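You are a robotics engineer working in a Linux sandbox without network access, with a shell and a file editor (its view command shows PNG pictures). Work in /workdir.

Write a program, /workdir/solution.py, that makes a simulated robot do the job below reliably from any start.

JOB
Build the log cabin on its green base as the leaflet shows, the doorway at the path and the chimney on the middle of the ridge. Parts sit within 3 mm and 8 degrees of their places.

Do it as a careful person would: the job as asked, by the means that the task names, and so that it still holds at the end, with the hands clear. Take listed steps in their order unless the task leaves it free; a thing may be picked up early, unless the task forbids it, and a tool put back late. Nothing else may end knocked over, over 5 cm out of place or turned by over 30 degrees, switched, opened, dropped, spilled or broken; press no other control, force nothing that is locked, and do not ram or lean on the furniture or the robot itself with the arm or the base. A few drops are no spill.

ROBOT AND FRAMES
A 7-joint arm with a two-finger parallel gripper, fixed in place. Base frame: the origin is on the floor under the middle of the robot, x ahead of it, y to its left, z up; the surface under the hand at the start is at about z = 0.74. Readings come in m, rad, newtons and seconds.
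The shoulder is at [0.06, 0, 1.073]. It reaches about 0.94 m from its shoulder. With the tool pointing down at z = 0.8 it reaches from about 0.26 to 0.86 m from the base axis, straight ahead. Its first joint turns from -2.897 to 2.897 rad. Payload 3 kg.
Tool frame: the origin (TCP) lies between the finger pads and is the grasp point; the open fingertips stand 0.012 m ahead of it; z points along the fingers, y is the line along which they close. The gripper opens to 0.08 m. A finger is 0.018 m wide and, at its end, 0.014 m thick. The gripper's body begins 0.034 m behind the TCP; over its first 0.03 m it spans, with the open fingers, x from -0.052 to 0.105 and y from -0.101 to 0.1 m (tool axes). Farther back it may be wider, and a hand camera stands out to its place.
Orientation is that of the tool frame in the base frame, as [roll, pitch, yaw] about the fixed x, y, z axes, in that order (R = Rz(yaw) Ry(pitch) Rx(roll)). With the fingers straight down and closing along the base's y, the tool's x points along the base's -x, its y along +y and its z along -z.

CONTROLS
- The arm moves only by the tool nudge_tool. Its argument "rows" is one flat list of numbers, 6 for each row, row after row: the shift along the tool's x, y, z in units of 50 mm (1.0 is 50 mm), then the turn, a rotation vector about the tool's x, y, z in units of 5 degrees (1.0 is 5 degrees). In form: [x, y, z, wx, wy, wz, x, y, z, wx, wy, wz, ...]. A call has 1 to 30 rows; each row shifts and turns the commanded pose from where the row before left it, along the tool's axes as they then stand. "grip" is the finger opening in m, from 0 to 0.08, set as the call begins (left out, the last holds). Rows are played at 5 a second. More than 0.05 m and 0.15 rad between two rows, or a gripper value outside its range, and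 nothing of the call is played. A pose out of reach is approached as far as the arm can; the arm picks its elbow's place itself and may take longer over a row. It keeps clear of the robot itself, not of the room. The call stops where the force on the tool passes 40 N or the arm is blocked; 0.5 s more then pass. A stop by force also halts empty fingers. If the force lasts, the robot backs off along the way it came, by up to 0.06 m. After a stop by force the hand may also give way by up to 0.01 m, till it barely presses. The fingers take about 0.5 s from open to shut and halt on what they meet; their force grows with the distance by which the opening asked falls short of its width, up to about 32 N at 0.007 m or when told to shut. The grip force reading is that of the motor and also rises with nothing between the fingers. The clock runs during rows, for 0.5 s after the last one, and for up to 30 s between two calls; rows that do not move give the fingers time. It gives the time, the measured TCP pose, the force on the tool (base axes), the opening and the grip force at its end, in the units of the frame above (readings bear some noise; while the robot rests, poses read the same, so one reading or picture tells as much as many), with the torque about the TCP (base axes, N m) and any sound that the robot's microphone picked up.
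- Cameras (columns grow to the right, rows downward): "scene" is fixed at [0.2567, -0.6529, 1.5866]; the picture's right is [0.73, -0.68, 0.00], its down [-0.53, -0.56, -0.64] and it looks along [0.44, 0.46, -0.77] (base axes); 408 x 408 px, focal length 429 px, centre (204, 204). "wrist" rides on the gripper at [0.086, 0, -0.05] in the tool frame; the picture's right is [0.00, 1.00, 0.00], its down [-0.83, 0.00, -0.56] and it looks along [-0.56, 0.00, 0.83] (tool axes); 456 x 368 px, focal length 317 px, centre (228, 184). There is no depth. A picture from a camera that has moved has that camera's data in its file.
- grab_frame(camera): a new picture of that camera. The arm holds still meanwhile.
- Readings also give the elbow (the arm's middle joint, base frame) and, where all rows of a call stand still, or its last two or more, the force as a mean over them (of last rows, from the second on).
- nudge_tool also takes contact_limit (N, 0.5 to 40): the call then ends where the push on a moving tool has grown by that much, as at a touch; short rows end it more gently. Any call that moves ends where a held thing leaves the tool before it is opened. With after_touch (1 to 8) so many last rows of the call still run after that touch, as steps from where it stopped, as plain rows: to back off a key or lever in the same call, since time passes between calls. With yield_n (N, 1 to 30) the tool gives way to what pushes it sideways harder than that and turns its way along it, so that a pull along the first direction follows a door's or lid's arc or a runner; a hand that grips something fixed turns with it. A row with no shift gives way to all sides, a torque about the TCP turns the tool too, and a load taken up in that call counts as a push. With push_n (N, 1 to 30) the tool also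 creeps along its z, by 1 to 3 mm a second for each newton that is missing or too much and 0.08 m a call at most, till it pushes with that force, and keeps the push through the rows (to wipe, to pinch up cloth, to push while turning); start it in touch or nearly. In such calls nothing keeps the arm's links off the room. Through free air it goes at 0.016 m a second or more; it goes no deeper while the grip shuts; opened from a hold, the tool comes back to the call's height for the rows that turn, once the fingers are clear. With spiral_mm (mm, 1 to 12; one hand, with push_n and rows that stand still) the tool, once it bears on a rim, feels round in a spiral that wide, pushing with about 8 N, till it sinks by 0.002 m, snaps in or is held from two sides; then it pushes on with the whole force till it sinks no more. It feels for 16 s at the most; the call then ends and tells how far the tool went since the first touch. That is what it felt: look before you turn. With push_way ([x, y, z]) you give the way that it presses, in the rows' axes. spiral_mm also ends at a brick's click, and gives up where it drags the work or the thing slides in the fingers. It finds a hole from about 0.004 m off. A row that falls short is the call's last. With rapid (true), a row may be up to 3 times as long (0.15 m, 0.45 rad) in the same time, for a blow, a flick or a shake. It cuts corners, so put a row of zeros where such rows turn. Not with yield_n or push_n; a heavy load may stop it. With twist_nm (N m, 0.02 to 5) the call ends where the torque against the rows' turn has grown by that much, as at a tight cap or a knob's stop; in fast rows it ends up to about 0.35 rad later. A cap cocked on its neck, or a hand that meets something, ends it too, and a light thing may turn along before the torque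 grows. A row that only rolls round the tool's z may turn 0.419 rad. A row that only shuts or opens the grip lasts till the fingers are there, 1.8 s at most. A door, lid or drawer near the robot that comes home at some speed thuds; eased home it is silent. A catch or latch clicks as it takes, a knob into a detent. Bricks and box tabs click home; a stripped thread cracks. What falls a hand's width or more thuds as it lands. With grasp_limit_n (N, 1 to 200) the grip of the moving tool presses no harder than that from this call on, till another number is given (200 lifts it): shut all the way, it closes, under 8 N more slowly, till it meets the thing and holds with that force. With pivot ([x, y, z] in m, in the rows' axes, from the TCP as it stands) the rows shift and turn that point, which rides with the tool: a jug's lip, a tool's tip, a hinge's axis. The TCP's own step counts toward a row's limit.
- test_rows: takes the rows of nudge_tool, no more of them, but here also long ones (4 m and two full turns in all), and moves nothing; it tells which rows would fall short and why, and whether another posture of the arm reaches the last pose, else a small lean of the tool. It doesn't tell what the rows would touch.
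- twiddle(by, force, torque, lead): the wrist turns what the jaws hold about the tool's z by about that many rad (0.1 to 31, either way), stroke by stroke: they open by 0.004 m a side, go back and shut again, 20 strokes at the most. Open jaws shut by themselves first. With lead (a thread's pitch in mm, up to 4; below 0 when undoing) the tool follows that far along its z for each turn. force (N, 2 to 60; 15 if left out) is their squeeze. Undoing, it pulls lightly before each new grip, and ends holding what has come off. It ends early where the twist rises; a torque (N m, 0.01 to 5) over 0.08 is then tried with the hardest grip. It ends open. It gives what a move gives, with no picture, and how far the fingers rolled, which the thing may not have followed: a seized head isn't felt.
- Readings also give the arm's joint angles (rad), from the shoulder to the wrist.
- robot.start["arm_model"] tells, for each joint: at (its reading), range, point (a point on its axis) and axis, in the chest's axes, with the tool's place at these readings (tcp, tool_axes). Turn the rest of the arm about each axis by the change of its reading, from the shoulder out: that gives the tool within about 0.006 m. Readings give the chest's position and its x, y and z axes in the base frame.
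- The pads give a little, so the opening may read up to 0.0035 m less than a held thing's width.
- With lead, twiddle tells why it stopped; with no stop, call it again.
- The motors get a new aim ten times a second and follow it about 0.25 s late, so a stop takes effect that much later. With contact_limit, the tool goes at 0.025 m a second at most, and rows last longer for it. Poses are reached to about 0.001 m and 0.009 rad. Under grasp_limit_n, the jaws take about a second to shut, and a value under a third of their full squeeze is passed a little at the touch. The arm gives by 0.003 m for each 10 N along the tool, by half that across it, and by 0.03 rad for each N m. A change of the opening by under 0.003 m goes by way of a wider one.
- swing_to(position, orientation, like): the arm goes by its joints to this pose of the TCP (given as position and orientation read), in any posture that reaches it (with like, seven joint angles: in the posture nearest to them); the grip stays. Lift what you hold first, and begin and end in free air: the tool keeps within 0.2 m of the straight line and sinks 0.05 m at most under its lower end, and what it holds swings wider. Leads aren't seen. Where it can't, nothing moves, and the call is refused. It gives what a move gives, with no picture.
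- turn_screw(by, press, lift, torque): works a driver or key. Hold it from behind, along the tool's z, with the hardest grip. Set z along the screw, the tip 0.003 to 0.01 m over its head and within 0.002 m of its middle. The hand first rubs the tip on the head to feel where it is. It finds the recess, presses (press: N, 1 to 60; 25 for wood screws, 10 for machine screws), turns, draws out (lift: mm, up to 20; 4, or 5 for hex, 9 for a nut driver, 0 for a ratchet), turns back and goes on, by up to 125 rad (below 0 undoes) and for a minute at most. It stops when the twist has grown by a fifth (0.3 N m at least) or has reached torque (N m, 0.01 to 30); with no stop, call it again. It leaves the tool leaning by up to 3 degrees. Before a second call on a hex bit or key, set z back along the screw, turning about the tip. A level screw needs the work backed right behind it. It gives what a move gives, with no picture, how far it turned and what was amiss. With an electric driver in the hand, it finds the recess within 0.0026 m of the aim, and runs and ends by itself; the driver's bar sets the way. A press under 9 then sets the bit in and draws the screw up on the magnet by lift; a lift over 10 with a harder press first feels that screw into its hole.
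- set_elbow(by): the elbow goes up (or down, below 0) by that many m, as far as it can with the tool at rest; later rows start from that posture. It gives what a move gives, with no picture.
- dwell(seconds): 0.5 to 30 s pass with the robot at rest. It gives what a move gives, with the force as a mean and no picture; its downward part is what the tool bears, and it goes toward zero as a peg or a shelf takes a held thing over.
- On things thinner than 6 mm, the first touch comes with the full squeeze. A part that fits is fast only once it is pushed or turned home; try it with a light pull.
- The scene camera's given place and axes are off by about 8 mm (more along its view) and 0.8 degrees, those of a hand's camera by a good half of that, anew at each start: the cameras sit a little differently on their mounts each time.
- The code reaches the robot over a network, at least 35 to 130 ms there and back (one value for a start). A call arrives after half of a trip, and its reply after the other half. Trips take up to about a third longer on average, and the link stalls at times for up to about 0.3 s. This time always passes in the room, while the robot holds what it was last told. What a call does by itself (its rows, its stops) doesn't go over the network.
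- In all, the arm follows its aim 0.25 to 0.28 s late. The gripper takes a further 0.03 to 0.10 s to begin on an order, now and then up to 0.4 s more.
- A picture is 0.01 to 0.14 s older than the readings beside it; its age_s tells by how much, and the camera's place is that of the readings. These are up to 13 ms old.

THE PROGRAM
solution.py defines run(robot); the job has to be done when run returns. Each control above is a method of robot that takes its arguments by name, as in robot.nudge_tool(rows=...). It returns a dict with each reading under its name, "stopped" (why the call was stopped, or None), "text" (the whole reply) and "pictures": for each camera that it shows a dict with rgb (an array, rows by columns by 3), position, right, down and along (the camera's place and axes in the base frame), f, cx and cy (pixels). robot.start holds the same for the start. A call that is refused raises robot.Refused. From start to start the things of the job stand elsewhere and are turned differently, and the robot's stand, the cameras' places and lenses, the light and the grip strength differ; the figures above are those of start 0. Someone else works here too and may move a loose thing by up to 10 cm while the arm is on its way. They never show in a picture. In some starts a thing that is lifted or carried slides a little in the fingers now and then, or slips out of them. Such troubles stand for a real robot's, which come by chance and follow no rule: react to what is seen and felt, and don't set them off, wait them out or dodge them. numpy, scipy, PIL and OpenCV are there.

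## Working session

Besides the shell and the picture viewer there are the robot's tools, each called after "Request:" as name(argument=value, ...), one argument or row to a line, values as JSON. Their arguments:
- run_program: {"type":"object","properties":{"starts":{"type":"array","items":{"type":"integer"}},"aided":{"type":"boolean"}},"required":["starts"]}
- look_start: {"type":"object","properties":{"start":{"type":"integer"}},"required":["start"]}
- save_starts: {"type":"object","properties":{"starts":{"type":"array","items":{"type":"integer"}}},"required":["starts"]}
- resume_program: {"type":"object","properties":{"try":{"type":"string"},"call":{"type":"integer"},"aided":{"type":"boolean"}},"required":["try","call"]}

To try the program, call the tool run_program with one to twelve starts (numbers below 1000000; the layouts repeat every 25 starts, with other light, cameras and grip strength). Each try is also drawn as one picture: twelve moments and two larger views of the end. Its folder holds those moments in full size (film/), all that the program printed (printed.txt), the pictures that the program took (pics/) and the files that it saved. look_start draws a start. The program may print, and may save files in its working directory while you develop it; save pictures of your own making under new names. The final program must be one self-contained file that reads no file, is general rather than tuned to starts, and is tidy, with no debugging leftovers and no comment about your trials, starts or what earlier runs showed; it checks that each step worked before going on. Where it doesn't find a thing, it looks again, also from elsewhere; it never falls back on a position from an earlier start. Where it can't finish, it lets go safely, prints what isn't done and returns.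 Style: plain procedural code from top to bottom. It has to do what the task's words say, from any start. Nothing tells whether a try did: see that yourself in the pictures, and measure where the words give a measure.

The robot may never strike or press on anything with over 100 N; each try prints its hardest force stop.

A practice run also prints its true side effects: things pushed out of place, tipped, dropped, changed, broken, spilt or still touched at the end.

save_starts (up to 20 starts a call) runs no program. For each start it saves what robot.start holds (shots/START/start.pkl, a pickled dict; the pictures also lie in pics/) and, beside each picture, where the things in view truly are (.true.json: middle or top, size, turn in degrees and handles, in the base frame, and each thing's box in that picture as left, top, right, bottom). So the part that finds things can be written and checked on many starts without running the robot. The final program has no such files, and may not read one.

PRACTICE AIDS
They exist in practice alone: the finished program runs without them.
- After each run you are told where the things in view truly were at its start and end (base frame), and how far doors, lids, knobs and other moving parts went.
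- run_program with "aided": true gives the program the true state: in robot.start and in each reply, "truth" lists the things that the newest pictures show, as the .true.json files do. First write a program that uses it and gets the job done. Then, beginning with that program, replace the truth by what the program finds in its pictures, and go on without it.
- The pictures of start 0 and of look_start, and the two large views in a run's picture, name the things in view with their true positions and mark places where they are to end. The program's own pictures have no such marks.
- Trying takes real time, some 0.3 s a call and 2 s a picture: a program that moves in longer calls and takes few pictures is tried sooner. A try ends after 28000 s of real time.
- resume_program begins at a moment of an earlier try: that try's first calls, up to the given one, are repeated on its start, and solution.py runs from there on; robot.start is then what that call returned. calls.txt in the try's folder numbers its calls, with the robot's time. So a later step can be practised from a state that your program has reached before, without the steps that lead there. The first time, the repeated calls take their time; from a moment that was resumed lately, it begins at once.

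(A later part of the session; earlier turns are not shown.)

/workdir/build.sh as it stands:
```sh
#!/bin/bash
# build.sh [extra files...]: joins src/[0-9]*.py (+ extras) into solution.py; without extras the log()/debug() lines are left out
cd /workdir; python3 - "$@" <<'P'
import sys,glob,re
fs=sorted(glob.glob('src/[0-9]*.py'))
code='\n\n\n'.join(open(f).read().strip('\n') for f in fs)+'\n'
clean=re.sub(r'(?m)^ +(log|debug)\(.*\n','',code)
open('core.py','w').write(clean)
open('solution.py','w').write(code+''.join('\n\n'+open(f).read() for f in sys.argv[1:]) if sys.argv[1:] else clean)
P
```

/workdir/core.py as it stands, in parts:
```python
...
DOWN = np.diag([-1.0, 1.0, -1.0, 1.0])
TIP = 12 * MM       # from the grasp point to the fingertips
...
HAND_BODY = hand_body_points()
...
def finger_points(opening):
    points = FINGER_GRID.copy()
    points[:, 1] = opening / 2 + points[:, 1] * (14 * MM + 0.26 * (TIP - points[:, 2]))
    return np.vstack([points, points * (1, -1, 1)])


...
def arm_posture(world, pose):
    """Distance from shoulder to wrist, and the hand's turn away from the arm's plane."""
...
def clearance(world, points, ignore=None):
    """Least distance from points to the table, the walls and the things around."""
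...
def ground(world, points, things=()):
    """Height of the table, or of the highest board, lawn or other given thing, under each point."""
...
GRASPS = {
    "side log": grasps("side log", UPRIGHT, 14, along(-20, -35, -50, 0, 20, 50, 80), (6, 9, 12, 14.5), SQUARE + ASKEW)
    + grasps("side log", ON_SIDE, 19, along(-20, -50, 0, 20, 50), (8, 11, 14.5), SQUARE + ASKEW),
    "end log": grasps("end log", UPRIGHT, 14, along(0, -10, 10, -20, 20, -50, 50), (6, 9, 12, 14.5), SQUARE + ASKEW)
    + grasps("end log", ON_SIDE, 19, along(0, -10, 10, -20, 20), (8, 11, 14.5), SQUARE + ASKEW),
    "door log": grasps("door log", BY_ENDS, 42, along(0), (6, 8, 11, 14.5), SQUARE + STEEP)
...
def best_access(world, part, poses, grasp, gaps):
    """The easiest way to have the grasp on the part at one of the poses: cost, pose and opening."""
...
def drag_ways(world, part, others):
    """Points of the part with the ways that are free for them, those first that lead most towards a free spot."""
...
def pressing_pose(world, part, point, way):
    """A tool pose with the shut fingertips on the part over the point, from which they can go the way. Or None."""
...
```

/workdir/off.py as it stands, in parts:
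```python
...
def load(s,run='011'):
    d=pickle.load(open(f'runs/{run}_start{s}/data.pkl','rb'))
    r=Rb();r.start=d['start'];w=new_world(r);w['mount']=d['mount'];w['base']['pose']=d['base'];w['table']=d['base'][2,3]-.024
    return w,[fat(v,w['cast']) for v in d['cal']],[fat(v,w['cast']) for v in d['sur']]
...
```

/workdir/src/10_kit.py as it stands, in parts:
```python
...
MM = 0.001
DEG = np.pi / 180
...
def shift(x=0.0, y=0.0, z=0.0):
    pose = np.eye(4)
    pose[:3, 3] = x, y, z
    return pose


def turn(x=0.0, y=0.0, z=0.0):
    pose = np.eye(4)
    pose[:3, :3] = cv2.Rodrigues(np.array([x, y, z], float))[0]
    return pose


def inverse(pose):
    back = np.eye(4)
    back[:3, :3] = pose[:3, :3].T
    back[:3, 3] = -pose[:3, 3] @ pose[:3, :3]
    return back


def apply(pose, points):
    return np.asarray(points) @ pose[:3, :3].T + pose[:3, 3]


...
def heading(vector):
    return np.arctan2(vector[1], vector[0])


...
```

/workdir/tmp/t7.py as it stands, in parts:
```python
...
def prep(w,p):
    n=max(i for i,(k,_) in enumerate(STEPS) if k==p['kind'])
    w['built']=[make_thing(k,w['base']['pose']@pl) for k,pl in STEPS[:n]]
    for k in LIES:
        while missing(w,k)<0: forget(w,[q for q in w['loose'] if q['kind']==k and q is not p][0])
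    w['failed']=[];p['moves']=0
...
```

```bash
cd /workdir && cat src/50_find.py src/55_survey.py; cat tmp/t7.py; cat tmp/pv.py; cat x_dbg.py
```

```text
# ---------------------------------------------------------------- finding the loose parts

CELL = 2 * MM
PLAN_X = np.arange(-280, 96) * CELL
PLAN_Y = np.arange(-330, 270) * CELL


def ground(world, points, things=()):
    """Height of the table, or of the highest board, lawn or other given thing, under each point."""
    heights = np.zeros(len(points))
    level = points * (1, 1, 0) + (0, 0, world["table"])
    far = 1000
    for solids, pose in [(SHAPES["base"]["hull"][:1], world["base"]["pose"])] + hulls(world["boards"] + list(things)):
        back = inverse(pose)
        hits = first_hit(solids, apply(back, (0, 0, world["table"] + far)), apply(back, level))
        heights = np.maximum(heights, far * (1 - hits))
    return world["table"] + heights


def make_plan(world, views, height, hiders=()):
    """A plan of the table at a height over the ground: its points, and where and how well each view shows them."""
    xs, ys = (axis[::2] + CELL / 2 for axis in (PLAN_X, PLAN_Y))
    points = apply(world["leaflet"]["pose"], grid(xs, ys, (0,)))
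    points[:, 2] = ground(world, points) + height
    hiders = hulls([world["leaflet"], world["base"]] + world["built"] + list(hiders))
    layers = []
    for view in views:
        rays = view["camera"][:3, 3] - points
        weight = in_sight(view, points - rays * height / rays[:, 2:], hiders) * (rays[:, 2] / np.linalg.norm(rays, axis=1)) ** 6
        layers.append(np.c_[project(view, points), weight].reshape(len(xs), -1, 3))
    return {"points": cv2.resize(points.reshape(len(xs), -1, 3), None, fx=2, fy=2), "layers": layers}


def plan_map(plan, images):
    """The images, one for each of the plan's views, merged into one seen from above."""
    total, weights = 0, 1e-4
    for image, layer in zip(images, plan["layers"]):
        layer = cv2.resize(layer, None, fx=2, fy=2)
        total, weights = total + pick_pixels(image, layer[..., :2]) * layer[..., 2], weights + layer[..., 2]
    return (total / weights).astype(np.float32)


def missing(world, kind):
    """How many parts of this kind are neither built in nor found."""
    return sum(step == kind for step, _ in STEPS) - sum(thing["kind"] == kind for thing in world["loose"] + world["built"])


def find_workbench(world, views):
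    """Finds the line where the grey table ends on the right."""
    grey = plan_map(make_plan(world, views, 0), [view["maps"]["grey"] for view in views])
    lines = grid(np.arange(-0.63, -0.5, MM), np.arange(-0.15, 0.15, 0.003))
    rows = np.nonzero((PLAN_X > -0.52) & (PLAN_X < -0.05))[0][::4]
    cells = np.dstack(np.broadcast_arrays((lines[:, :1] + lines[:, 1:] * PLAN_X[rows] - PLAN_Y[0]) / CELL, rows))
    y, yaw = lines[np.argmax((pick_pixels(grey, cells + (1.5, 0)) - pick_pixels(grey, cells - (1.5, 0))).sum(1))]
    world["workbench"]["pose"] = world["leaflet"]["pose"] @ shift(y=y) @ turn(z=yaw)


def find_boards(world, views):
    plan = make_plan(world, views, BOARD * MM, [world["workbench"]])
    brown = plan_map(plan, [view["maps"]["board"] for view in views]) > 0.6
    brown = cv2.morphologyEx(brown.astype(np.uint8), cv2.MORPH_OPEN, np.ones((5, 5)))
    count, labels = cv2.connectedComponents(cv2.dilate(brown, np.ones((21, 21))))
    for label in range(1, count):
        points = plan["points"][(labels == label) & (brown > 0)]
        (x, y), (length, width), angle = cv2.minAreaRect((points[:, :2] / MM).astype(np.float32))
        if min(length, width) > 150:
            slab = [box(-length / 2, length / 2, -width / 2, width / 2, -BOARD, 0, "board")]
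            pose = shift(x * MM, y * MM, world["table"] + BOARD * MM) @ turn(z=angle * DEG)
            world["boards"].append({"kind": "board", "shape": make_shape(slab, slab, ()), "pose": pose})


def resting(world, shape, pose, things=()):
    """The pose in which the shape comes to rest, tilted where it lies across an edge or on the things."""
    points = apply(pose, shape["samples"][:, 0])
    arms = points - pose[:3, 3]
    rise, about_x, about_y = linprog((1, 0, 0), np.c_[-np.ones(len(arms)), -arms[:, 1], arms[:, 0]],
                                     points[:, 2] - ground(world, points, things),
                                     bounds=[(-1, 1), (-0.3, 0.3), (-0.3, 0.3)]).x
    return shift(*pose[:3, 3] + (0, 0, rise)) @ turn(about_x, about_y) @ shift(*-pose[:3, 3]) @ pose


def neighbours(world, shape, place, ignore=None):
    """The base and the parts, as far as they lie near the shape at this place."""
    return [thing for thing in [world["base"]] + world["loose"] + world["built"] if thing is not ignore
            and np.linalg.norm((thing["pose"][:3, 3] - place)[:2]) < shape["radius"] + thing["shape"]["radius"] + 0.05]


def footprint(shape, turning):
    """A pattern that answers to the shape, seen from above, with a free margin round it."""
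    half = int(shape["radius"] / CELL) + 6
    inside = np.zeros((2 * half + 1, 2 * half + 1), np.uint8)
    corners = cv2.convexHull(np.round(8 * (apply(turning, shape["corners"])[:, 1::-1] / CELL + half)).astype(np.int32))
    cv2.fillConvexPoly(inside, corners, 1, shift=3)
    near, far = (cv2.dilate(inside, cv2.getStructuringElement(cv2.MORPH_ELLIPSE, (k, k))) for k in (3, 11))
    return (inside / inside.sum() - 0.6 * (far - near) / (far - near).sum()).astype(np.float32)


def candidates(world, plan, image, shape):
    """Places and yaws where the plan's image looks like the shape, the best first."""
    best, yaws = np.zeros((2, *image.shape), np.float32)
    for yaw in np.arange(0, np.pi, 5 * MM / shape["radius"]):
        answer = cv2.filter2D(image, -1, footprint(shape, turn(z=yaw)), borderType=cv2.BORDER_CONSTANT)
        yaws[answer > best] = yaw + heading(world["leaflet"]["pose"][:3, 0])
        best = np.maximum(best, answer)
    peaks = (best == cv2.dilate(best, np.ones((7, 7)))) & (best > 0.25)
    order = np.argsort(-best[peaks])
    return zip(plan["points"][peaks][order], yaws[peaks][order])


def best_fit(world, kind, guesses, views, reaches, ignore=None):
    """The score and the pose with which a part of this kind fits the views best, starting from each guess."""
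    shape = SHAPES[kind]
    views = [view for view in views if in_sight(view, apply(guesses[0], shape["samples"][::9, 0])).mean() > 0.2]
    hiders = hulls(neighbours(world, shape, guesses[0][:3, 3], ignore))
    fits = [fit_closely(shape, guess, views, reaches, leeway(20, 20, 2.5, 2, 2, 15, inverse(guess)), hiders)
            for k, guess in enumerate(guesses) if not any(np.allclose(guess, other, atol=MM) for other in guesses[:k])]
    return max(fits, key=lambda entry: entry[0])


def find_coloured(world, views, plan, kind):
    """Adds the missing parts of this kind that the views show."""
    shape = SHAPES[kind]
    image = plan_map(plan, [view["maps"][shape["colours"][0]] * unexplained(view, hulls(world["loose"])) for view in views])
    known, misses = len(world["loose"]), 0
    for place, yaw in candidates(world, plan, image, shape):
        if missing(world, kind) == 0 or misses > 5:
            break
        if all(outside(solid, apply(inverse(pose), place[None])) > 7 * MM
               for solids, pose in hulls(world["loose"][known:]) for solid in solids):
            guesses = [resting(world, shape, shift(*place) @ turn(z=yaw) @ lie, things)
                       for things in ([], neighbours(world, shape, place)) for lie in LIES[kind]]
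            score, pose = best_fit(world, kind, guesses, views, (14, 9, 6, 4, 2))
            if score > 0.5:
                world["loose"].append(make_thing(kind, pose))
            else:
                misses += 1
            log("   seen" if score > 0.5 else "   miss", kind, pose[:3, 3] / MM, round(score, 2), quiet=score > 0.65 and not world["built"])


def grey_edges(world, view):
    """Sharp edges of grey surfaces that belong to no known thing."""
    mask = unexplained(view, hulls(world["loose"] + world["built"] + [world["leaflet"]]))
    for thing in world["boards"] + [world["base"]]:
        off = unexplained(view, hulls([thing]))
        mask &= off | cv2.erode(1 - off, np.ones((17, 17)))
    fine = abs(cv2.GaussianBlur(view["light"], (0, 0), 0.8) - cv2.GaussianBlur(view["light"], (0, 0), 2.5))
    return ramp(fine, 0.015, 0.08) * cv2.erode(np.float32(view["maps"]["grey"]) * mask, np.ones((3, 3)))


def chimney_guesses(world, views, place):
    """The poses near the place in which the chimney's outline runs along the most edges."""
    shape = SHAPES["chimney"]
    views = [view for view in views if in_sight(view, place[None])[0]]
    steps = grid(np.arange(-24, 25, 1.5), np.arange(-24, 25, 1.5), (0,)) * MM
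    found = []
    for lie, last in zip(LIES["chimney"], (180, 180, 360, 360)):
        rise = ground(world, place[None])[0] - apply(lie, shape["corners"])[:, 2].min()
        found += [scan(shape, shift(*place[:2], rise) @ turn(z=yaw * DEG) @ lie, views, steps) for yaw in range(0, last, 12)]
    found.sort(key=lambda entry: -entry[0])
    return [guess for _, pose in found[:5] for guess in (pose, resting(world, shape, pose))]


def find_chimney(world, views, plan):
    """Adds the chimney, which is as grey as the table, if the views show it."""
    image = plan_map(plan, [grey_edges(world, view) for view in views])
    image = cv2.GaussianBlur(image, (0, 0), 9)
    xx, xy, yy = (cv2.Sobel(image, -1, 2 - k, k) * 20 for k in range(3))
    spots = -(xx + yy) / 2 - np.hypot((xx - yy) / 2, xy)
    rows, columns = np.nonzero((spots == cv2.dilate(spots, np.ones((15, 15)))) & (spots > 0.005))
    for k in np.argsort(-spots[rows, columns])[:6]:
        guesses = chimney_guesses(world, views, plan["points"][rows[k], columns[k]])
        score, pose = best_fit(world, "chimney", guesses, views, (4, 3, 2))
        log("   chim", round(spots[rows[k], columns[k]], 3), pose[:3, 3] / MM, round(score, 2))
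        if score > 0.72:
            world["loose"].append(make_thing("chimney", pose))
            return
def find_parts(world, views):
    """Forgets the loose parts that are no longer where the views should show them, and adds the missing ones."""
    for part in list(world["loose"]):
        hiders = hulls(neighbours(world, part["shape"], part["pose"][:3, 3], part))
        points = apply(part["pose"], part["shape"]["samples"][::9, 0])
        showing = [view for view in views if in_sight(view, points, hiders).mean() > 0.7]
        if showing:
            score, pose = best_fit(world, part["kind"], [part["pose"]], showing, (4, 2), part)
            if score < 0.4 or gap_between(part["pose"], pose)[0] > 3 * MM:
                log("   gone", part["kind"], part["pose"][:3, 3] / MM, round(score, 2))
                forget(world, part)
    plan = make_plan(world, views, 10 * MM, [world["workbench"]])
    for kind in ("roof panel", "gable", "side log", "end log", "door log"):
        if missing(world, kind):
            find_coloured(world, views, plan, kind)
    if missing(world, "chimney"):
        find_chimney(world, views, plan)


def forget(world, part):
    for pile in ("loose", "built"):
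        world[pile] = [thing for thing in world[pile] if thing is not part]


def all_found(world):
    return not any(missing(world, kind) for kind in LIES)


def survey(world, yaw, distance):
    """Pictures of the whole table."""
    room = world["leaflet"]["pose"]
    places = ((-0.1, 0.14), (-0.1, 0.38), (-0.24, 0.28), (-0.4, 0.38), (-0.4, 0.14), (-0.4, -0.14),
              (-0.4, -0.42), (-0.24, -0.34), (-0.1, -0.42), (-0.1, -0.14))
    return [look(world, apply(room, (x, y, 0)), distance, heading(room[:3, 0]) + yaw, 14 * DEG) for x, y in places]


def search(world, place):
    """Takes stock of the parts round the place, and looks farther afield as long as any is missing."""
    place = np.r_[place[:2], world["table"]]
    views = []
    for yaw, distance in ((0, 0.3), (80, 0.32), (160, 0.36), (-70, 0.4)):
        views.append(look(world, place, distance, heading(place) + yaw * DEG, 16 * DEG))
        debug(world, "search", views[-1])
        if len(views) > 1:
            find_parts(world, views)
            if all_found(world):
                return
    for yaw, distance in ((70, 0.3), (-20, 0.34)):
        if not all_found(world):
            find_parts(world, survey(world, yaw * DEG, distance))
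import sys; sys.path.insert(0,'/workdir');sys.path.insert(0,'/workdir/tmp')
from pv import *
def prep(w,p):
    n=max(i for i,(k,_) in enumerate(STEPS) if k==p['kind'])
    w['built']=[make_thing(k,w['base']['pose']@pl) for k,pl in STEPS[:n]]
    for k in LIES:
        while missing(w,k)<0: forget(w,[q for q in w['loose'] if q['kind']==k and q is not p][0])
    w['failed']=[];p['moves']=0
def chain(w,p,name):
    ex=[];p0=p['pose']
    for it in range(7):
        t=time.time();m=plan_move(w);t=round(time.time()-t,1)
        if m is None: print(name,'NONE',t);break
        q=m['part']
        if 'path' in m:
            way=(m['path'][-1]-m['path'][0])[:3,3]
            print(name,q['kind'],'raise' if m['opening'] else 'drag',(way/MM).round(),round(lean(m['path'][0])/DEG),(inverse(q['pose'])@m['path'][0])[0,3].round(3),t)
            if m['opening']: q['pose']=shift(*q['pose'][:3,3]+way*.6)@turn(z=heading(q['pose'][:3,0]))
            else: q['pose']=shift(*way)@q['pose']
            for _ in range(4): q['pose']=resting(w,q['shape'],q['pose'],[w['leaflet']])
        else:
            g=m['grasp']['pose'];print(name,q['kind'],'grasp',(g[:3,3]/MM).round(),g[:3,2],round(lean(m['start']@g)/DEG),round(lean(m['goal']@g)/DEG),m['goal'][2,:3],m['final'],t)
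            if m['final']: break
            q['pose']=m['goal'];q['moves']+=1
            if q['kind']!='gable':
                for _ in range(6): q['pose']=resting(w,q['shape'],q['pose'])
        ex.append(apply(q['pose'],q['shape']['corners']))
    p['pose']=p0
    return planview(w,p,extra=ex)
if __name__=='__main__':
    print({k:len(v) for k,v in GRASPS.items()})
    H=pickle.load(open('/workdir/tmp/hard.pkl','rb'));ims=[]
    for k,(w,p) in H.items():
        prep(w,p);ims.append(chain(w,p,k))
    w,p=H[24]
    for a in (180,156,-156):
        p['pose']=resting(w,p['shape'],w['leaflet']['pose']@shift(-.15,-.25,.03)@turn(z=.5)@turn(x=a*DEG));prep(w,p);chain(w,p,a)
    mont(ims,'/workdir/tmp/a.png',2,.8)
import sys
sys.path.insert(0,'/workdir')
from off import *
def planview(w,hi=None,S=.5,extra=()):
    im=np.full((int(760*S),int(1300*S),3),255,np.uint8);L=inverse(w['leaflet']['pose'])
    def px(P): P=apply(L,P)/MM;return np.c_[(600-P[:,1])*S,(200-P[:,0])*S].astype(np.int32)
    for t in [w['workbench'],w['leaflet'],w['base']]+w['boards']+w['loose']+w['built']:
        for s in t['shape']['hull'][:2]: cv2.polylines(im,[cv2.convexHull(px(apply(t['pose'],s['corners'])))],True,(0,0,255) if t is hi else (0,0,0))
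    for r in (.4,.86): cv2.circle(im,tuple(px(np.zeros((1,3)))[0].tolist()),int(r*1000*S),(200,150,0))
    for P in extra: cv2.polylines(im,[cv2.convexHull(px(P))],True,(0,160,0))
    return im
if __name__=='__main__':
    H=pickle.load(open('/workdir/tmp/hard.pkl','rb'))
    for k,(w,p) in H.items(): print(k,p['kind'],(inverse(w['leaflet']['pose'])@p['pose'])[:3].round(3).tolist())
    mont([planview(w,p) for w,p in H.values()],'/workdir/tmp/a.png',2,1)
import pickle,builtins,traceback,re
U=np.repeat([MM,DEG],3)
np.set_printoptions(precision=2,suppress=True,linewidth=200)
DBG=[]
def log(*a,quiet=False):
    s=' '.join(str(np.round(x,1) if isinstance(x,np.ndarray) and abs(x).max()>1 else x) for x in a)
    s=re.sub(r'(?<=\S) +',' ',s).replace('[ ','[').replace(' ]',']')
    with open('log.txt','a') as f: builtins.print(('~' if quiet else '')+s,file=f)
def slim(v): return v and ([slim(x) for x in v] if isinstance(v,list) else {k:v[k] for k in ('rgb','nominal','camera','f','centre','tool','fingers')})
def lite(t): return {k:t[k] for k in t if k!='shape'}
def debug(w,tag,view,kind=None,pose=None,ref=None,score=0,first=None,quiet=False):
    if tag=='finish':
        b=w['base']['pose'];away=heading(w['leaflet']['pose'][:3,0])
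        vs=[look(w,apply(b,(0,0,.07)),.24,away+yaw*DEG,52*DEG) for yaw in (110,40,-60)]
        out=[]
        for k,(kind,place) in list(enumerate(STEPS))[:len(w['built'])][-7:]:
            sc,p=best_fit(w,kind,[b@place],vs,(8,5,3,2),w['built'][k]);e=step_between(b@place,p)/U
            out.append('%s %.2f %s %.1f'%(kind[:4],sc,e[:3].round(1),np.linalg.norm(e[3:])))
        log('END',w['reading']['clock'],' | '.join(out))
        for v in vs: debug(w,'end',v)
        return
    log('  ',len(DBG),tag,*([] if ref is None else [(step_between(ref,pose)/U).round(1),round(score,2)]),*([pose[:3,3]/MM] if tag=='FOLLOW' else []),quiet=quiet or tag=='end')
    if quiet: return
    DBG.append(0)
    with open('dbg.pkl','ab') as f: pickle.dump(dict(tag=tag,view=slim(view),first=slim(first),part=kind and dict(kind=kind,pose=pose),ref=ref,score=score,hold=w['hold'],cast=w['cast'],mount=w['mount'],base=w['base']['pose'],leaflet=w['leaflet']['pose'],workbench=w['workbench']['pose'],built=[lite(t) for t in w['built']],loose=[lite(t) for t in w['loose']],boards=w['boards'] if len(DBG)==1 else None,clock=w['reading']['clock'],shoulder=w['shoulder'],lens=w['lens'],table=w['table']),f)
_run=run
def run(robot):
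    try: _run(robot)
    except Exception as e:
        log(traceback.format_exc());builtins.print('CRASH',repr(e)[:200])
```

```bash
cd /workdir && cat src/30_see.py src/40_base.py; cat off.py; cat ed.py
```

```text
# ---------------------------------------------------------------- pictures

def chroma(rgb):
    """Red over green, green over blue and brightness, all as logarithms."""
    logs = cv2.GaussianBlur(np.log(rgb.astype(np.float32) + 4), (0, 0), 0.8)
    return logs[..., 0] - logs[..., 1], logs[..., 1] - logs[..., 2], logs.mean(2)


def colour_cast(pictures):
    """The tint of the grey things in these pictures."""
    red, yellow, light = np.hstack([np.reshape(chroma(rgb), (3, -1))[:, ::7] for rgb in pictures])
    tints = np.c_[red, yellow][(light > 3.8) & (light < 5.3)]
    cast = np.array([0.0, 0.06])
    for radius in (0.2, 0.12, 0.06):
        near = tints[np.linalg.norm(tints - cast, axis=1) < radius]
        if len(near):
            cast = np.median(near, axis=0)
    return cast


def colour_maps(rgb, cast):
    """For each colour of the kit, how well each pixel matches it (0 to 1)."""
    red, yellow, light = chroma(rgb)
    vivid = np.interp(light, (2.3, 2.9, 3.5, 4.0, 4.6, 5.05, 5.4), (0.6, 0.85, 1.1, 1.05, 0.9, 0.66, 0.42))
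    faded = np.interp(light, (5.0, 5.55), (1, 0.3))
    red, yellow = (red - cast[0] * faded) / vivid, (yellow - cast[1] * faded) / vivid
    hue = np.arctan2(yellow, red) / DEG
    strength = np.hypot(red, yellow)
    lawn = ramp(strength, 0.25, 0.42) * ramp(hue, 92, 101) * ramp(hue, 128, 120)
    grey = ramp(strength, 0.24, 0.14)
    dark = ramp(light, 3.45, 2.75)
    maps = {"wood": ramp(red + 0.13 * dark, 0.33, 0.5) * np.maximum(ramp(hue, 20, 30) * ramp(red, 0.95, 0.8), ramp(light, 3.4, 3.1)),
            "red": ramp(red, 0.45, 0.8) * ramp(hue, 32, 24),
            "green": ramp(-red, 0.25, 0.5) * ramp(abs(hue), 118, 128),
            "board": ramp(red, 0.1, 0.16) * ramp(red, 0.4, 0.32) * ramp(yellow, 0.42, 0.34),
            "bare": ramp(red, -0.06, -0.02) * ramp(light, 2.9, 3.1),
            "lawn": lawn, "path": 1 - lawn, "grey": grey, "paper": grey}
    return {name: image.astype(np.float16) for name, image in maps.items()}


def make_view(picture, cast):
    camera = shift(*picture["position"])
    axes = np.c_[picture["right"], picture["down"], picture["along"]]
    camera[:3, :3] = Rotation.from_matrix(axes).as_matrix()
    rgb = np.asarray(picture["rgb"])
    smooth = cv2.GaussianBlur(rgb.astype(np.float32), (0, 0), 0.6)
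    light = np.log(smooth.mean(2) + 15)
    return {"rgb": rgb, "smooth": smooth, "light": light, "maps": colour_maps(rgb, cast),
            "slopes": np.dstack([cv2.Sobel(light, -1, 1, 0), cv2.Sobel(light, -1, 0, 1)]) / 8,
            "nominal": camera, "camera": camera, "f": picture["f"],
            "centre": np.array([picture["cx"], picture["cy"]]) - 0.5, "fingers": []}


def snap(world):
    """A picture of the hand camera, with the camera's true place."""
    view = make_view(world["robot"].grab_frame(camera="wrist")["pictures"]["wrist"], world["cast"])
    view["camera"] = view["nominal"] @ world["mount"]
    view["tool"] = world["tool"]
    view["fingers"] = [(finger_solids(world["reading"]["gripper_width"]), world["tool"])]
    return view


def project(view, points):
    local = apply(inverse(view["camera"]), points)
    return local[:, :2] / np.maximum(local[:, 2:], MM) * view["f"] + view["centre"]


def unproject(view, pixels, height):
    """The points at this height that the pixels show."""
    rays = np.c_[(pixels - view["centre"]) / view["f"], np.ones(len(pixels))] @ view["camera"][:3, :3].T
    eye = view["camera"][:3, 3]
    return eye + rays * (height - eye[2]) / np.minimum(rays[:, 2:], -0.01)


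def pick_pixels(image, pixels):
    """Image values at a table (rows by columns by 2) of pixels."""
    return cv2.remap(np.float32(image), np.float32(pixels), None, cv2.INTER_LINEAR, borderMode=cv2.BORDER_REPLICATE)


def in_sight(view, points, hiders=()):
    """Which points are in the picture and not behind the fingers or the hiders (solids, pose)."""
    pixels = project(view, points)
    seen = (pixels > 3).all(1) & (pixels < np.array(view["rgb"].shape[1::-1]) - 4).all(1)
    for solids, pose in view["fingers"] + list(hiders):
        back = inverse(pose)
        seen[seen] = first_hit(solids, apply(back, view["camera"][:3, 3]), apply(back, points[seen])) > 0.997
    return seen


def unexplained(view, hiders):
    """A mask of the pixels that show none of the hiders."""
    mask = np.ones(view["rgb"].shape[:2], np.uint8)
    for solids, pose in hiders:
        for solid in solids:
            pixels = np.clip(project(view, apply(pose, solid["corners"])), -30000, 30000)
            cv2.fillConvexPoly(mask, cv2.convexHull(np.round(pixels).astype(np.int32)), 0)
    return cv2.erode(mask, np.ones((5, 5)))


def viewpoint(world, target, distance, yaw, tilt):
    """The free tool pose nearest to one from which the camera looks at the target as asked."""
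    lens = world["lens"]
    slant = np.arccos(lens[2, 2])
    choices = grid(np.arange(-180, 180, 15) * DEG, np.arange(4, 62, 6) * DEG, (1, 1.25, 1.6, 2.2))
    costs = abs(choices[:, 0]) / (30 * DEG) + abs(choices[:, 1] - tilt) / (15 * DEG) + 4 * choices[:, 2]
    for swing, lean, farther in choices[np.argsort(costs)]:
        pose = turn(z=yaw + swing) @ turn(y=slant - lean) @ DOWN
        pose = shift(*target - apply(pose @ lens, (0, 0, distance * farther))) @ pose
        if reachable(world, pose) and clearance(world, apply(pose, hand_points(world, WIDE_OPEN))) > 25 * MM:
            return pose
    return None


def look(world, target, distance, yaw, tilt):
    """A picture of the target, looking along yaw and tilted from straight down."""
    pose = viewpoint(world, target, distance, yaw, tilt)
    if pose is not None:
        travel(world, pose, grip=WIDE_OPEN)
    return snap(world)


# ---------------------------------------------------------------- fitting outlines

def outline(shape, pose, view, hiders=()):
    """The shape's edge samples that the view shows: indices, pixels, normals, and which are on its rim."""
    points, tangents, normals_a, normals_b = shape["samples"].transpose(1, 0, 2)
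    eye = apply(inverse(pose), view["camera"][:3, 3])
    facing_a, facing_b = (((eye - points) * normals).sum(1) > 0 for normals in (normals_a, normals_b))
    crease = facing_a & facing_b & ((normals_a * normals_b).sum(1) < 0.6)
    outward = normals_a + normals_b
    index = np.nonzero((facing_a != facing_b) | crease)[0]
    index = index[first_hit(shape["solids"], eye, points[index] + 0.1 * MM * outward[index]) > 0.995]
    index = index[in_sight(view, apply(pose, points[index]), hiders)]
    pixels = project(view, apply(pose, points[index]))
    along = project(view, apply(pose, points[index] + 0.1 * MM * tangents[index])) - pixels
    away = project(view, apply(pose, points[index] + 0.1 * MM * outward[index])) - pixels
    normals = along[:, ::-1] * (1, -1) / (np.linalg.norm(along, axis=1)[:, None] + 1e-12)
    normals *= np.where((normals * away).sum(1) < 0, -1, 1)[:, None]
    sideways = normals @ (inverse(pose) @ view["camera"])[:3, :2].T
    beyond = points[index] + sideways * np.linalg.norm(points[index] - eye, axis=1)[:, None] * 1.2 / view["f"]
    rim = np.zeros(len(index), bool)
    for colour in set(shape["colours"][index]):
        own = shape["colours"][index] == colour
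        rim[own] = np.isinf(first_hit([s for s in shape["solids"] if s["colour"] == colour], eye, beyond[own]))
    return index, pixels, normals, rim


def find_edges(shape, pose, view, reach, hiders=()):
    """For each sample of the outline, the likeliest edge within reach (in pixels; close up, in half millimetres)."""
    index, pixels, normals, rim = outline(shape, pose, view, hiders)
    if reach > 4:
        index, pixels, normals, rim = index[rim], pixels[rim], normals[rim], rim[rim]
    if len(index) == 0:
        return None
    distances = np.linalg.norm(apply(pose, shape["samples"][index, 0]) - view["camera"][:3, 3], axis=1)
    strides = normals * np.maximum(0.5 * MM * view["f"] / distances, 1)[:, None]
    offsets = np.arange(-reach - 2.5, reach + 2.6, 0.5)
    lines = pixels[:, None] + strides[:, None] * offsets[:, None]
    beside = strides[:, None, ::-1] * (1, -1)
    shade = sum(pick_pixels(view["smooth"], lines + k * beside) for k in (-1, 0, 1)) / 3
    match = np.zeros(lines.shape[:2])
    for colour in set(shape["colours"][index]):
        own = shape["colours"][index] == colour
        match[own] = pick_pixels(view["maps"][colour], lines[own])
    jump = np.linalg.norm(shade[:, 5:-3] - shade[:, 3:-5], axis=2)
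    before, here, after = jump[:, :-2], jump[:, 1:-1], jump[:, 2:]
    contrast = here / (shade[:, 5:-5].mean(2) + 25)
    inside = np.maximum(match[:, 2:-8], match[:, :-10])
    beyond = np.minimum(match[:, 8:-2], match[:, 10:]) * np.where(shape["colours"][index] == "grey", 0.6, 1)[:, None]
    leaving = np.clip(inside - beyond, 0, 1) * rim[:, None]
    trust = ramp(contrast, 0.015, 0.08) * (0.05 + 0.25 * inside + leaving) * ((here >= before) & (here > after))
    offsets = offsets[5:-5]
    best = np.arange(len(index)), np.argmax(trust * np.sqrt(here) * np.exp(-(offsets / reach) ** 2), 1)
    bend = np.minimum(before - 2 * here + after, -1e-6)[best]
    found = offsets[best[1]] + np.clip(0.25 * (before - after)[best] / bend, -0.25, 0.25)
    return {"points": shape["samples"][index, 0], "pixels": pixels + strides * found[:, None],
            "normals": normals, "trust": np.minimum(trust[best], 1), "offsets": found, "rim": rim,
            "inside": inside[:, len(offsets) // 2], "contrast": contrast[best], "index": index}


def edge_errors(edges, pose, view):
    """Pixel errors of the edges, and their slopes for steps of the thing and of the camera."""
    relative = inverse(view["camera"]) @ pose
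    local = apply(relative, edges["points"])
    flat = local[:, :2] / local[:, 2:]
    errors = ((flat * view["f"] + view["centre"] - edges["pixels"]) * edges["normals"]).sum(1)
    pull = np.c_[edges["normals"], -(flat * edges["normals"]).sum(1)] * view["f"] / local[:, 2:]
    own = pull @ relative[:3, :3]
    return errors, np.c_[own, np.cross(edges["points"], own)], -np.c_[pull, np.cross(local, pull)]


def leeway(x, y, z, about_x, about_y, about_z, axes=np.eye(4)):
    """Stiffness that holds a fit near its guess, given the play (mm, degrees) along these axes."""
    both = np.kron(np.eye(2), axes[:3, :3])
    return both @ np.diag(np.r_[np.array([x, y, z]) * MM, np.array([about_x, about_y, about_z]) * DEG] ** -2.0) @ both.T


def fit(shape, guess, views, reaches, stiffness, hiders=()):
    """The pose near the guess that lays the shape's outline on the edges in the views."""
    pose = guess
    for reach in reaches:
        found = [(find_edges(shape, pose, view, reach, hiders), view) for view in views]
        for _ in range(3):
            matrix, vector = stiffness.copy(), stiffness @ step_between(guess, pose)
            for edges, view in found:
                if edges:
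                    errors, slopes, _ = edge_errors(edges, pose, view)
                    weights = edges["trust"] / (1 + (errors / (0.3 * reach)) ** 2) / reach ** 2
                    matrix += slopes.T @ (slopes * weights[:, None])
                    vector += slopes.T @ (errors * weights)
            pose = stepped(pose, -np.linalg.solve(matrix, vector))
    return pose


def scan(shape, pose, views, steps, hiders=()):
    """The score and the pose of that shift which lays the shape's outline along the most edges."""
    marks = [np.zeros((len(steps), 20))]
    for view in views:
        index, _, normals, _ = outline(shape, pose, view, hiders)
        if len(index):
            points = apply(pose, shape["samples"][index, 0]) + steps[:, None]
            slope = pick_pixels(view["slopes"], project(view, points.reshape(-1, 3)).reshape(len(steps), -1, 2))
            across, along = (abs((slope * way).sum(2)) for way in (normals, normals[:, ::-1] * (1, -1)))
            marks.append(np.sqrt(ramp(across - 1.5 * along, 0.005, 0.12)))
    scores = np.hstack(marks).mean(1) - 2 * np.linalg.norm(steps, axis=1) ** 2
    return scores.max(), shift(*steps[np.argmax(scores)]) @ pose


def fit_closely(shape, guess, views, reaches, stiffness, hiders=()):
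    """A fit that also sorts out the closely spaced edges across the part. Gives its score and pose."""
    pose = fit(shape, guess, views, reaches, stiffness, hiders)
    shifted = scan(shape, pose, views, np.outer(np.linspace(-6, 6, 41) * MM, pose[:3, 0]), hiders)[1]
    poses = [pose, fit(shape, shifted, views, (4, 3, 2), stiffness, hiders)]
    scores = [agreement(shape, pose, views, hiders) for pose in poses]
    return max(scores), poses[np.argmax(scores - np.array([0, 0.02]))]


def fit_mount(world, views, reaches):
    """Fits the base's pose and the camera's seat on the hand to the views, both at once."""
    base = world["base"]
    for reach in reaches:
        found = [(find_edges(SHAPES["base"], base["pose"], view, reach), view) for view in views]
        for _ in range(4):
            level = shift(*base["pose"][:3, 3]) @ turn(z=heading(base["pose"][:3, 0]))
            matrix = np.zeros((12, 12))
            matrix[:6, :6], matrix[6:, 6:] = leeway(50, 50, 50, 0.01, 0.01, 20), leeway(2, 2, 2, 0.3, 0.3, 0.3)
            vector = matrix @ np.r_[step_between(level, base["pose"]), step_between(np.eye(4), world["mount"])]
            for edges, view in found:
                if edges:
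                    errors, *slopes = edge_errors(edges, base["pose"], view)
                    slopes = np.hstack(slopes)
                    weights = edges["trust"] / (1 + (errors / (0.25 * reach)) ** 2)
                    matrix += slopes.T @ (slopes * weights[:, None])
                    vector += slopes.T @ (errors * weights)
            step = -np.linalg.solve(matrix, vector)
            base["pose"], world["mount"] = stepped(base["pose"], step[:6]), stepped(world["mount"], step[6:])
            for view in views:
                view["camera"] = view["nominal"] @ world["mount"]


def agreement(shape, pose, views, hiders=()):
    """How well (0 to 1) the shape fits: its rim has to bound its colour, its outline to lie on edges along each axis."""
    bounding, sharp = np.full((2, 2, 6), [[0], [1e-6]])
    for view in views:
        edges = find_edges(shape, pose, view, 2, hiders)
        if edges:
            sides = edges["normals"] @ (inverse(pose) @ view["camera"])[:3, :2].T
            shares = np.maximum(np.c_[sides, -sides], 0) ** 4
            close = np.exp(-(edges["offsets"] / 1.3) ** 2)
            bounding += [ramp(edges["trust"], 0.1, 0.6) * close * edges["rim"], edges["rim"]] @ shares
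            sharp += [ramp(edges["contrast"], 0.03, 0.1) * np.sqrt(close), np.ones(len(close))] @ shares
    counts = np.sqrt(bounding[1])
    by_colour = (bounding[0] / bounding[1]) @ counts / max(counts.sum(), 8)
    marks, weights = sharp[:, :3] + sharp[:, 3:]
    by_edges = np.min((marks + 0.7) / (weights + 1))
    return min(by_colour, np.sqrt(by_colour * by_edges))
# ---------------------------------------------------------------- the base and the leaflet

def spot_base(view, height):
    """The two rough poses of the base that fit its lawn in the view, the one with the path in place first."""
    lawn = cv2.morphologyEx((view["maps"]["lawn"] > 0.5).astype(np.uint8), cv2.MORPH_OPEN, np.ones((3, 3)))
    contours = cv2.findContours(lawn, cv2.RETR_EXTERNAL, cv2.CHAIN_APPROX_NONE)[0]
    for contour in sorted(contours, key=cv2.contourArea, reverse=True)[:3]:
        points = unproject(view, contour[:, 0].astype(float), height)
        (x, y), sides, angle = cv2.minAreaRect((points[:, :2] / MM).astype(np.float32))
        if 235 < max(sides) < 330 and 140 < min(sides) < 225:
            yaw = angle * DEG + (np.pi / 2 if sides[1] > sides[0] else 0)
            poses = [shift(x * MM, y * MM, height) @ turn(z=yaw + flip) @ shift(15 * MM) for flip in (0, np.pi)]
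            path = grid(np.arange(-135, -90, 5), (-8, 0, 8), (0,)) * MM
            return sorted(poses, key=lambda pose: pick_pixels(lawn, project(view, apply(pose, path))[None]).mean())
    return []


def move_base(world, pose):
    """Notes a new pose of the base, with all that stands on it."""
    change = pose @ inverse(world["base"]["pose"])
    for thing in [world["base"]] + world["built"]:
        thing["pose"] = change @ thing["pose"]


def fit_base(world, views, reaches):
    move_base(world, fit(SHAPES["base"], world["base"]["pose"], views, reaches,
                         leeway(30, 30, 0.001, 0.0001, 0.0001, 10), hulls(world["built"] + world["loose"])))


def base_misfit(world, view, hiders=()):
    """The share of the well-lit lawn in the view that is not where the base's noted pose puts it."""
    lawn = SHAPES["base"]["hull"][:1], world["base"]["pose"]
    rest = SHAPES["base"]["solids"][1:], world["base"]["pose"]
    free = unexplained(view, view["fingers"] + list(hiders) + hulls([world["leaflet"]] + world["loose"]))
    covered = (unexplained(view, [lawn]) == 1) | (unexplained(view, [rest] + hulls(world["built"])) == 0)
    lit = view["light"] > np.percentile(view["light"], 80) - 0.7
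    on, off = (cv2.erode(mask.astype(np.uint8) & free, np.ones((13, 13))) & lit for mask in (~covered, covered))
    lacking, stray = (cv2.morphologyEx(mask & (view["maps"][colour] > 0.5), cv2.MORPH_OPEN, np.ones((5, 5)))
                      for mask, colour in ((on, "bare"), (off, "lawn")))
    return (lacking.sum() + stray.sum()) / (on.sum() + stray.sum() + 1000)


def new_world(robot):
    start = robot.start
    tool = tool_pose(start)
    picture = start["pictures"]["wrist"]
    cast = colour_cast([picture["rgb"]])
    return {"robot": robot, "reading": start, "tool": tool, "aim": tool, "table": 0.74,
            "shoulder": np.add(start["chest position"], start["arm_model"]["point"][1]),
            "cast": cast, "lens": inverse(tool) @ make_view(picture, cast)["camera"], "mount": np.eye(4),
            "base": make_thing("base", shift(0.7, 0, 0.74 + LAWN * MM)),
            "leaflet": make_thing("leaflet", shift(0.85, 0, 0.74)),
            "workbench": make_thing("workbench", shift(0.85, -0.54, 0.74)),
            "boards": [], "loose": [], "built": [], "held": None, "hold": None, "failed": [], "doubt": None}


def fit_leaflet(world, views, ahead, sideways):
    """Finds the leaflet's pose as the one whose rim has bright paper inside it."""
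    shape, pose = SHAPES["leaflet"], world["leaflet"]["pose"]
    for span in (1, 0.15):
        steps = span * grid(np.arange(-ahead, ahead + 1, 3) * MM, np.arange(-sideways, sideways + 1, 4) * MM,
                            np.arange(-12, 13) * DEG)
        cos, sin = np.cos(steps[:, 2:]), np.sin(steps[:, 2:])
        scores = np.zeros(len(steps))
        for view in views:
            index, _, normals, rim = outline(shape, pose, view, [(SHAPES["base"]["hull"], world["base"]["pose"])])
            if rim.any():
                (x, y, z), normals = shape["samples"][index[rim][::4], 0].T, normals[rim][::4]
                points = np.stack([steps[:, :1] + cos * x - sin * y, steps[:, 1:2] + sin * x + cos * y, 0 * cos + z], -1)
                pixels = project(view, apply(pose, points.reshape(-1, 3))).reshape(len(steps), -1, 2)
                light = np.log(view["smooth"].min(2) + 10)
                inner = np.minimum(*[pick_pixels(light, pixels - k * normals) for k in (2, 4)])
                outer = np.maximum(*[pick_pixels(light, pixels + k * normals) for k in (2, 6)])
                scores += ramp(inner - outer, 0.02, 0.2).sum(1)
        x, y, yaw = steps[np.argmax(scores)]
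        pose = pose @ shift(x, y) @ turn(z=yaw)
    world["leaflet"]["pose"] = pose
import pickle,json,time,glob
from core import *
from mont import mont
np.set_printoptions(precision=2,suppress=True,linewidth=170)
U=np.repeat([MM,DEG],3)
class Rb: pass
def bright(rgb,g=0.65): return (255*(rgb[:,:,::-1]/255.)**g).astype(np.uint8)
def fat(v,cast):
    v=dict(v);v['smooth']=cv2.GaussianBlur(v['rgb'].astype(np.float32),(0,0),0.6);v['maps']=colour_maps(v['rgb'],cast)
    v['light']=l=np.log(v['smooth'].mean(2)+15);v['slopes']=np.dstack([cv2.Sobel(l,-1,1,0),cv2.Sobel(l,-1,0,1)])/8;return v
def load(s,run='011'):
    d=pickle.load(open(f'runs/{run}_start{s}/data.pkl','rb'))
    r=Rb();r.start=d['start'];w=new_world(r);w['mount']=d['mount'];w['base']['pose']=d['base'];w['table']=d['base'][2,3]-.024
    return w,[fat(v,w['cast']) for v in d['cal']],[fat(v,w['cast']) for v in d['sur']]
def draw(v,things,s=2,hiders=()):
    im=cv2.resize(bright(v['rgb']),None,fx=s,fy=s,interpolation=cv2.INTER_CUBIC)
    for t in things:
        idx,px,n,rim=outline(t.get('shape') or SHAPES[t['kind']],t['pose'],v,hiders)
        for u,r in zip(px,rim): cv2.circle(im,tuple(np.round(((u+.5)*s-.5)*8).astype(int)),5,(255,255,0) if r else (255,0,255),-1,cv2.LINE_AA,3)
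    return im
def truth(s):
    T={}
    for c in('scene','wrist'):
        for x in json.load(open(f'shots/{s%25}/pics/000_{c}.true.json'))['things']: T[tuple(x['centre'])]=x
    return list(T.values())
STARTS=[2,4,5,7,8,15,16,19,21,24]
def dbg(run):
    D=[]
    with open(f'/workdir/runs/{run}/dbg.pkl' if run!='fake' else '/workdir/tmp/fake/dbg.pkl','rb') as f:
        while True:
            try: D.append(pickle.load(f))
            except EOFError: return D
def full(t): return dict({'moves':0,**t},shape=t.get('shape') or SHAPES[t['kind']])
def show(d,s=1,label=''):
    im=draw(d['view'],[d['part']] if d['part'] and d['tag']!='end' else [],s);cv2.putText(im,f"{label} {d['tag']}",(3,14),0,.5,(255,255,255),1);return im
def world_of(D,i):
    d=D[i];return dict(cast=d['cast'],mount=d['mount'],base=make_thing('base',d['base']),leaflet=make_thing('leaflet',d['leaflet']),built=[full(t) for t in d['built']],loose=[full(t) for t in d['loose']],boards=D[0]['boards'],shoulder=d['shoulder'],lens=d['lens'],table=d['table'],tool=None,aim=None,workbench=make_thing('workbench',d.get('workbench')),held=None,hold=d.get('hold'),failed=[],doubt=None)
import re,glob
def where(a):
    fs=[f for f in sorted(glob.glob('/workdir/src/*.py')) if a in open(f).read()];assert len(fs)==1,(a,fs);return fs[0]
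def sub(a,b):
    f=where(a);s=open(f).read();assert s.count(a)==1,(a,s.count(a));open(f,'w').write(s.replace(a,b))
def func(new,name=None):
    name=name or re.search(r'def (\w+)',new).group(1);f=where('def '+name+'(');s=open(f).read().rstrip('\n')
    m=re.search(r'^def '+name+r'\(.*?(?=\n\n\n|\Z)',s,re.S|re.M)
    s=s[:m.start()]+new.strip('\n')+s[m.end():];open(f,'w').write(re.sub(r'\n{4,}','\n\n\n',s).strip('\n')+'\n')
```

```bash
cd /workdir && ./build.sh x_dbg.py && time python3 tmp/t7.py 2>&1 | cut -c1-200
```

```text
{'side log': 1231, 'end log': 1356, 'door log': 719, 'gable': 559, 'roof panel': 251, 'chimney': 228}
2 gable drag [-21. -77.   0.] 20 0.044 1.4
2 gable drag [-20.  35.   0.] 0 -0.045 0.8
2 gable grasp [  0. -12.   1.] [ 0.    0.99 -0.14] 8 20 [ 0.   -0.88  0.47] False 0.2
2 gable raise [-27.  -0.  21.] 12 0.0 0.2
2 gable grasp [0. 0. 7.] [ 0.  0. -1.] 0 0 [ 0. -0.  1.] True 0.0
5 chimney drag [-39. -10.   0.] 0 0.0 0.3
5 chimney grasp [  0.   4. -13.] [-0.   -0.82  0.57] 37 35 [0. 1. 0.] False 0.2
5 chimney grasp [-0. -2. 16.] [ 0.    0.64 -0.77] 48 40 [0. 0. 1.] False 0.0
5 chimney grasp [ 0.  0. 17.] [ 0.  0. -1.] 0 0 [ 0. -0.  1.] True 0.0
16 NONE 1.7
24 roof panel drag [-85. -85.   0.] 35 0.037 1.0
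24 roof panel grasp [-28.   0.  12.] [ 0.  0. -1.] 5 30 [0.   0.51 0.86] True 0.0
180 roof panel grasp [-56.  -0. -24.] [0. 0. 1.] 0 24 [ 0.   -0.41 -0.91] False 0.1
180 roof panel grasp [-56.  -0. -24.] [0. 0. 1.] 25 24 [ 0.    0.41 -0.91] False 0.1
180 roof panel grasp [-56.  -0. -24.] [0. 0. 1.] 25 24 [ 0.    0.41 -0.91] False 0.1
180 roof panel drag [-21. -77.   0.] 0 -0.08 1.2
180 roof panel drag [ 60. 104.   0.] 0 0.08 1.2
180 roof panel drag [ -60. -104.    0.] 0 -0.08 1.1
180 roof panel drag [ 60. 104.   0.] 0 0.08 1.2
156 roof panel grasp [-56.  -0. -24.] [0. 0. 1.] 25 24 [ 0.   -0.41 -0.91] False 0.1
156 roof panel grasp [-56.  -0. -24.] [0. 0. 1.] 25 24 [ 0.    0.41 -0.91] False 0.1
156 roof panel grasp [-56.  -0. -24.] [0. 0. 1.] 25 24 [ 0.    0.41 -0.91] False 0.1
156 roof panel drag [-21. -77.   0.] 0 -0.08 1.2
156 roof panel drag [ 60. 104.   0.] 0 0.08 1.1
156 roof panel drag [ -60. -104.    0.] 0 -0.08 1.0
156 roof panel drag [ 60. 104.   0.] 0 0.08 1.1
-156 roof panel grasp [-56.  -3. -26.] [-0.    0.17  0.98] 15 14 [ 0.   -0.41 -0.91] False 0.0
-156 roof panel grasp [-56.  -0. -24.] [0. 0. 1.] 25 24 [ 0.    0.41 -0.91] False 0.1
-156 roof panel grasp [-56.  -0. -24.] [0. 0. 1.] 25 24 [ 0.    0.41 -0.91] False 0.1
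-156 roof panel drag [-21. -77.   0.] 0 -0.08 1.1
-156 roof panel drag [ 60. 104.   0.] 0 0.08 1.1
-156 roof panel drag [ -60. -104.    0.] 0 -0.08 1.1
-156 roof panel drag [ 60. 104.   0.] 0 0.08 1.1
real	0m21.775s
user	0m21.694s
sys	0m0.148s
```

View /workdir/tmp/a.png

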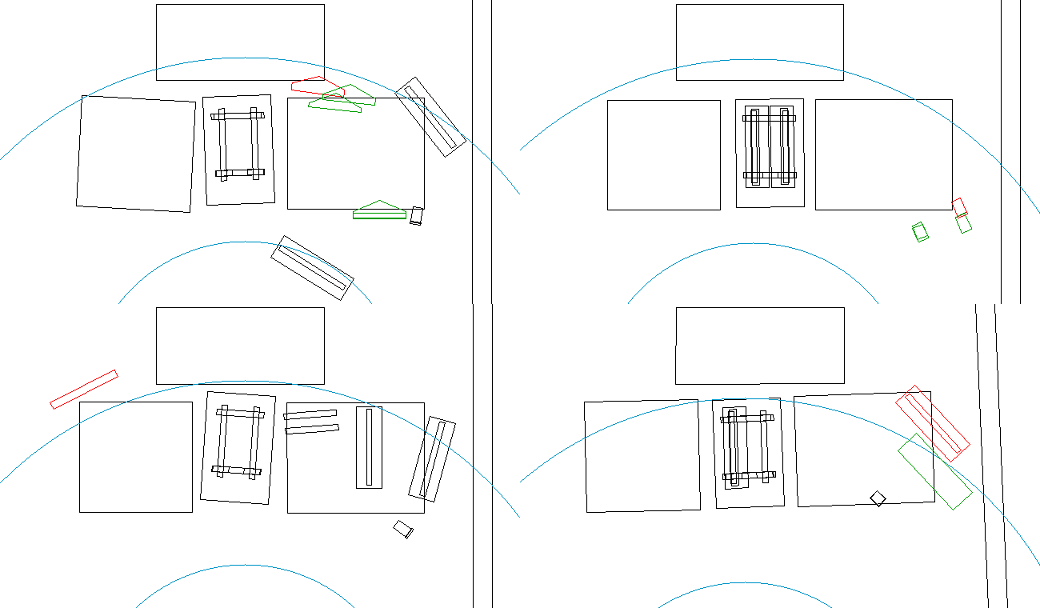

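```bash
cd /workdir && cat > tmp/t8.py <<'E'
import sys; sys.path.insert(0,'/workdir');sys.path.insert(0,'/workdir/tmp')
from t7 import *
H=pickle.load(open('/workdir/tmp/hard.pkl','rb'));w,p=H[16];prep(w,p)
print(p['pose'], w['shoulder'])
for off in (-68,0,68):
  point=apply(p['pose'],(off*MM,0,0));print(off,np.hypot(*point[:2]))
  for pitch, yaw in product((20, 35, 45,52), (0,180)):
        tool = turn(z=heading(point)) @ turn(y=-pitch * DEG) @turn(z=yaw*DEG)@ DOWN
        tool = shift(*point - apply(tool, (0, 0, TIP))) @ tool
        tips = apply(tool, finger_points(0))
        tool = shift(z=(ground(w, tips, [p]) - tips[:, 2]).max()) @ tool
        print(' ',pitch,yaw,np.array(arm_posture(w,tool))*(1000,1/DEG),clearance(w,apply(tool,finger_points(0)),p).round(4),clearance(w,apply(tool,HAND_BODY),p).round(4))
others=[thing for thing in [w["leaflet"], w["workbench"]] + w["loose"] + w["built"] if thing is not p]
for pt,way in drag_ways(w,p,others)[:10]: print(apply(inverse(p['pose']),pt)/MM,way/MM,pressing_pose(w,p,pt,way) is not None)
print(sum(best_access(w,p,[p['pose']],g,(5,))[2] is not None for g in GRASPS['side log']))
E
python3 tmp/t8.py
```

```text
[[-0.46 -0.    0.89  0.84]
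 [ 0.89 -0.    0.46  0.4 ]
 [ 0.    1.    0.    0.75]
 [ 0.    0.    0.    1.  ]] [ 0.06 -0.    1.07]
-68 0.9337188765242529
  20 0 [734.22  -1.78] 0.0136 0.0119
  20 180 [734.22 178.22] 0.0136 0.0119
  35 0 [705.28  -2.36] 0.0136 0.0053
  35 180 [705.28 177.64] 0.0136 0.0144
  45 0 [696.85  -3.18] 0.0136 -0.0048
  45 180 [696.85 176.82] 0.0136 0.0119
  52 0 [696.56  -4.32] 0.0136 -0.0192
  52 180 [696.56 175.68] 0.0136 0.0052
0 0.9295403824072245
  20 0 [731.95  -2.1 ] 0.0137 0.0291
  20 180 [731.95 177.9 ] 0.0137 0.0407
  35 0 [703.04  -2.8 ] 0.0137 0.0054
  35 180 [703.04 177.2 ] 0.0137 0.0263
  45 0 [694.63  -3.77] 0.0134 -0.0047
  45 180 [694.63 176.23] 0.0134 0.0141
  52 0 [694.36  -5.11] 0.0123 -0.019
  52 180 [694.36 174.89] 0.0123 0.0053
68 0.9303266483838272
  20 0 [734.85  -2.4 ] 0.0138 -0.0115
  20 180 [734.85 177.6 ] 0.0138 -0.0115
  35 0 [705.88  -3.19] 0.0138 -0.0014
  35 180 [705.88 176.81] 0.0138 -0.0014
  45 0 [697.42  -4.3 ] 0.0138 -0.0046
  45 180 [697.42 175.7 ] 0.0138 0.0031
  52 0 [697.09  -5.82] 0.0138 -0.0189
  52 180 [697.09 174.18] 0.0138 0.0054
[68.  0. -0.] [-120.    0.    0.] False
[68.  0. -0.] [-80.   0.   0.] False
[-68.   0.   0.] [-40.   -69.28   0.  ] False
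[-68.   0.   0.] [-38.64 -10.35   0.  ] False
[-68.   0.   0.] [-40.   0.   0.] False
[-68.   0.   0.] [-34.64 -20.     0.  ] False
[-68.   0.   0.] [-38.64  10.35   0.  ] False
[-34.  -0.   0.] [-20.71 -77.27   0.  ] False
[68.  0. -0.] [-115.91   31.06    0.  ] False
[68.  0. -0.] [-38.64 -10.35   0.  ] False
0
```

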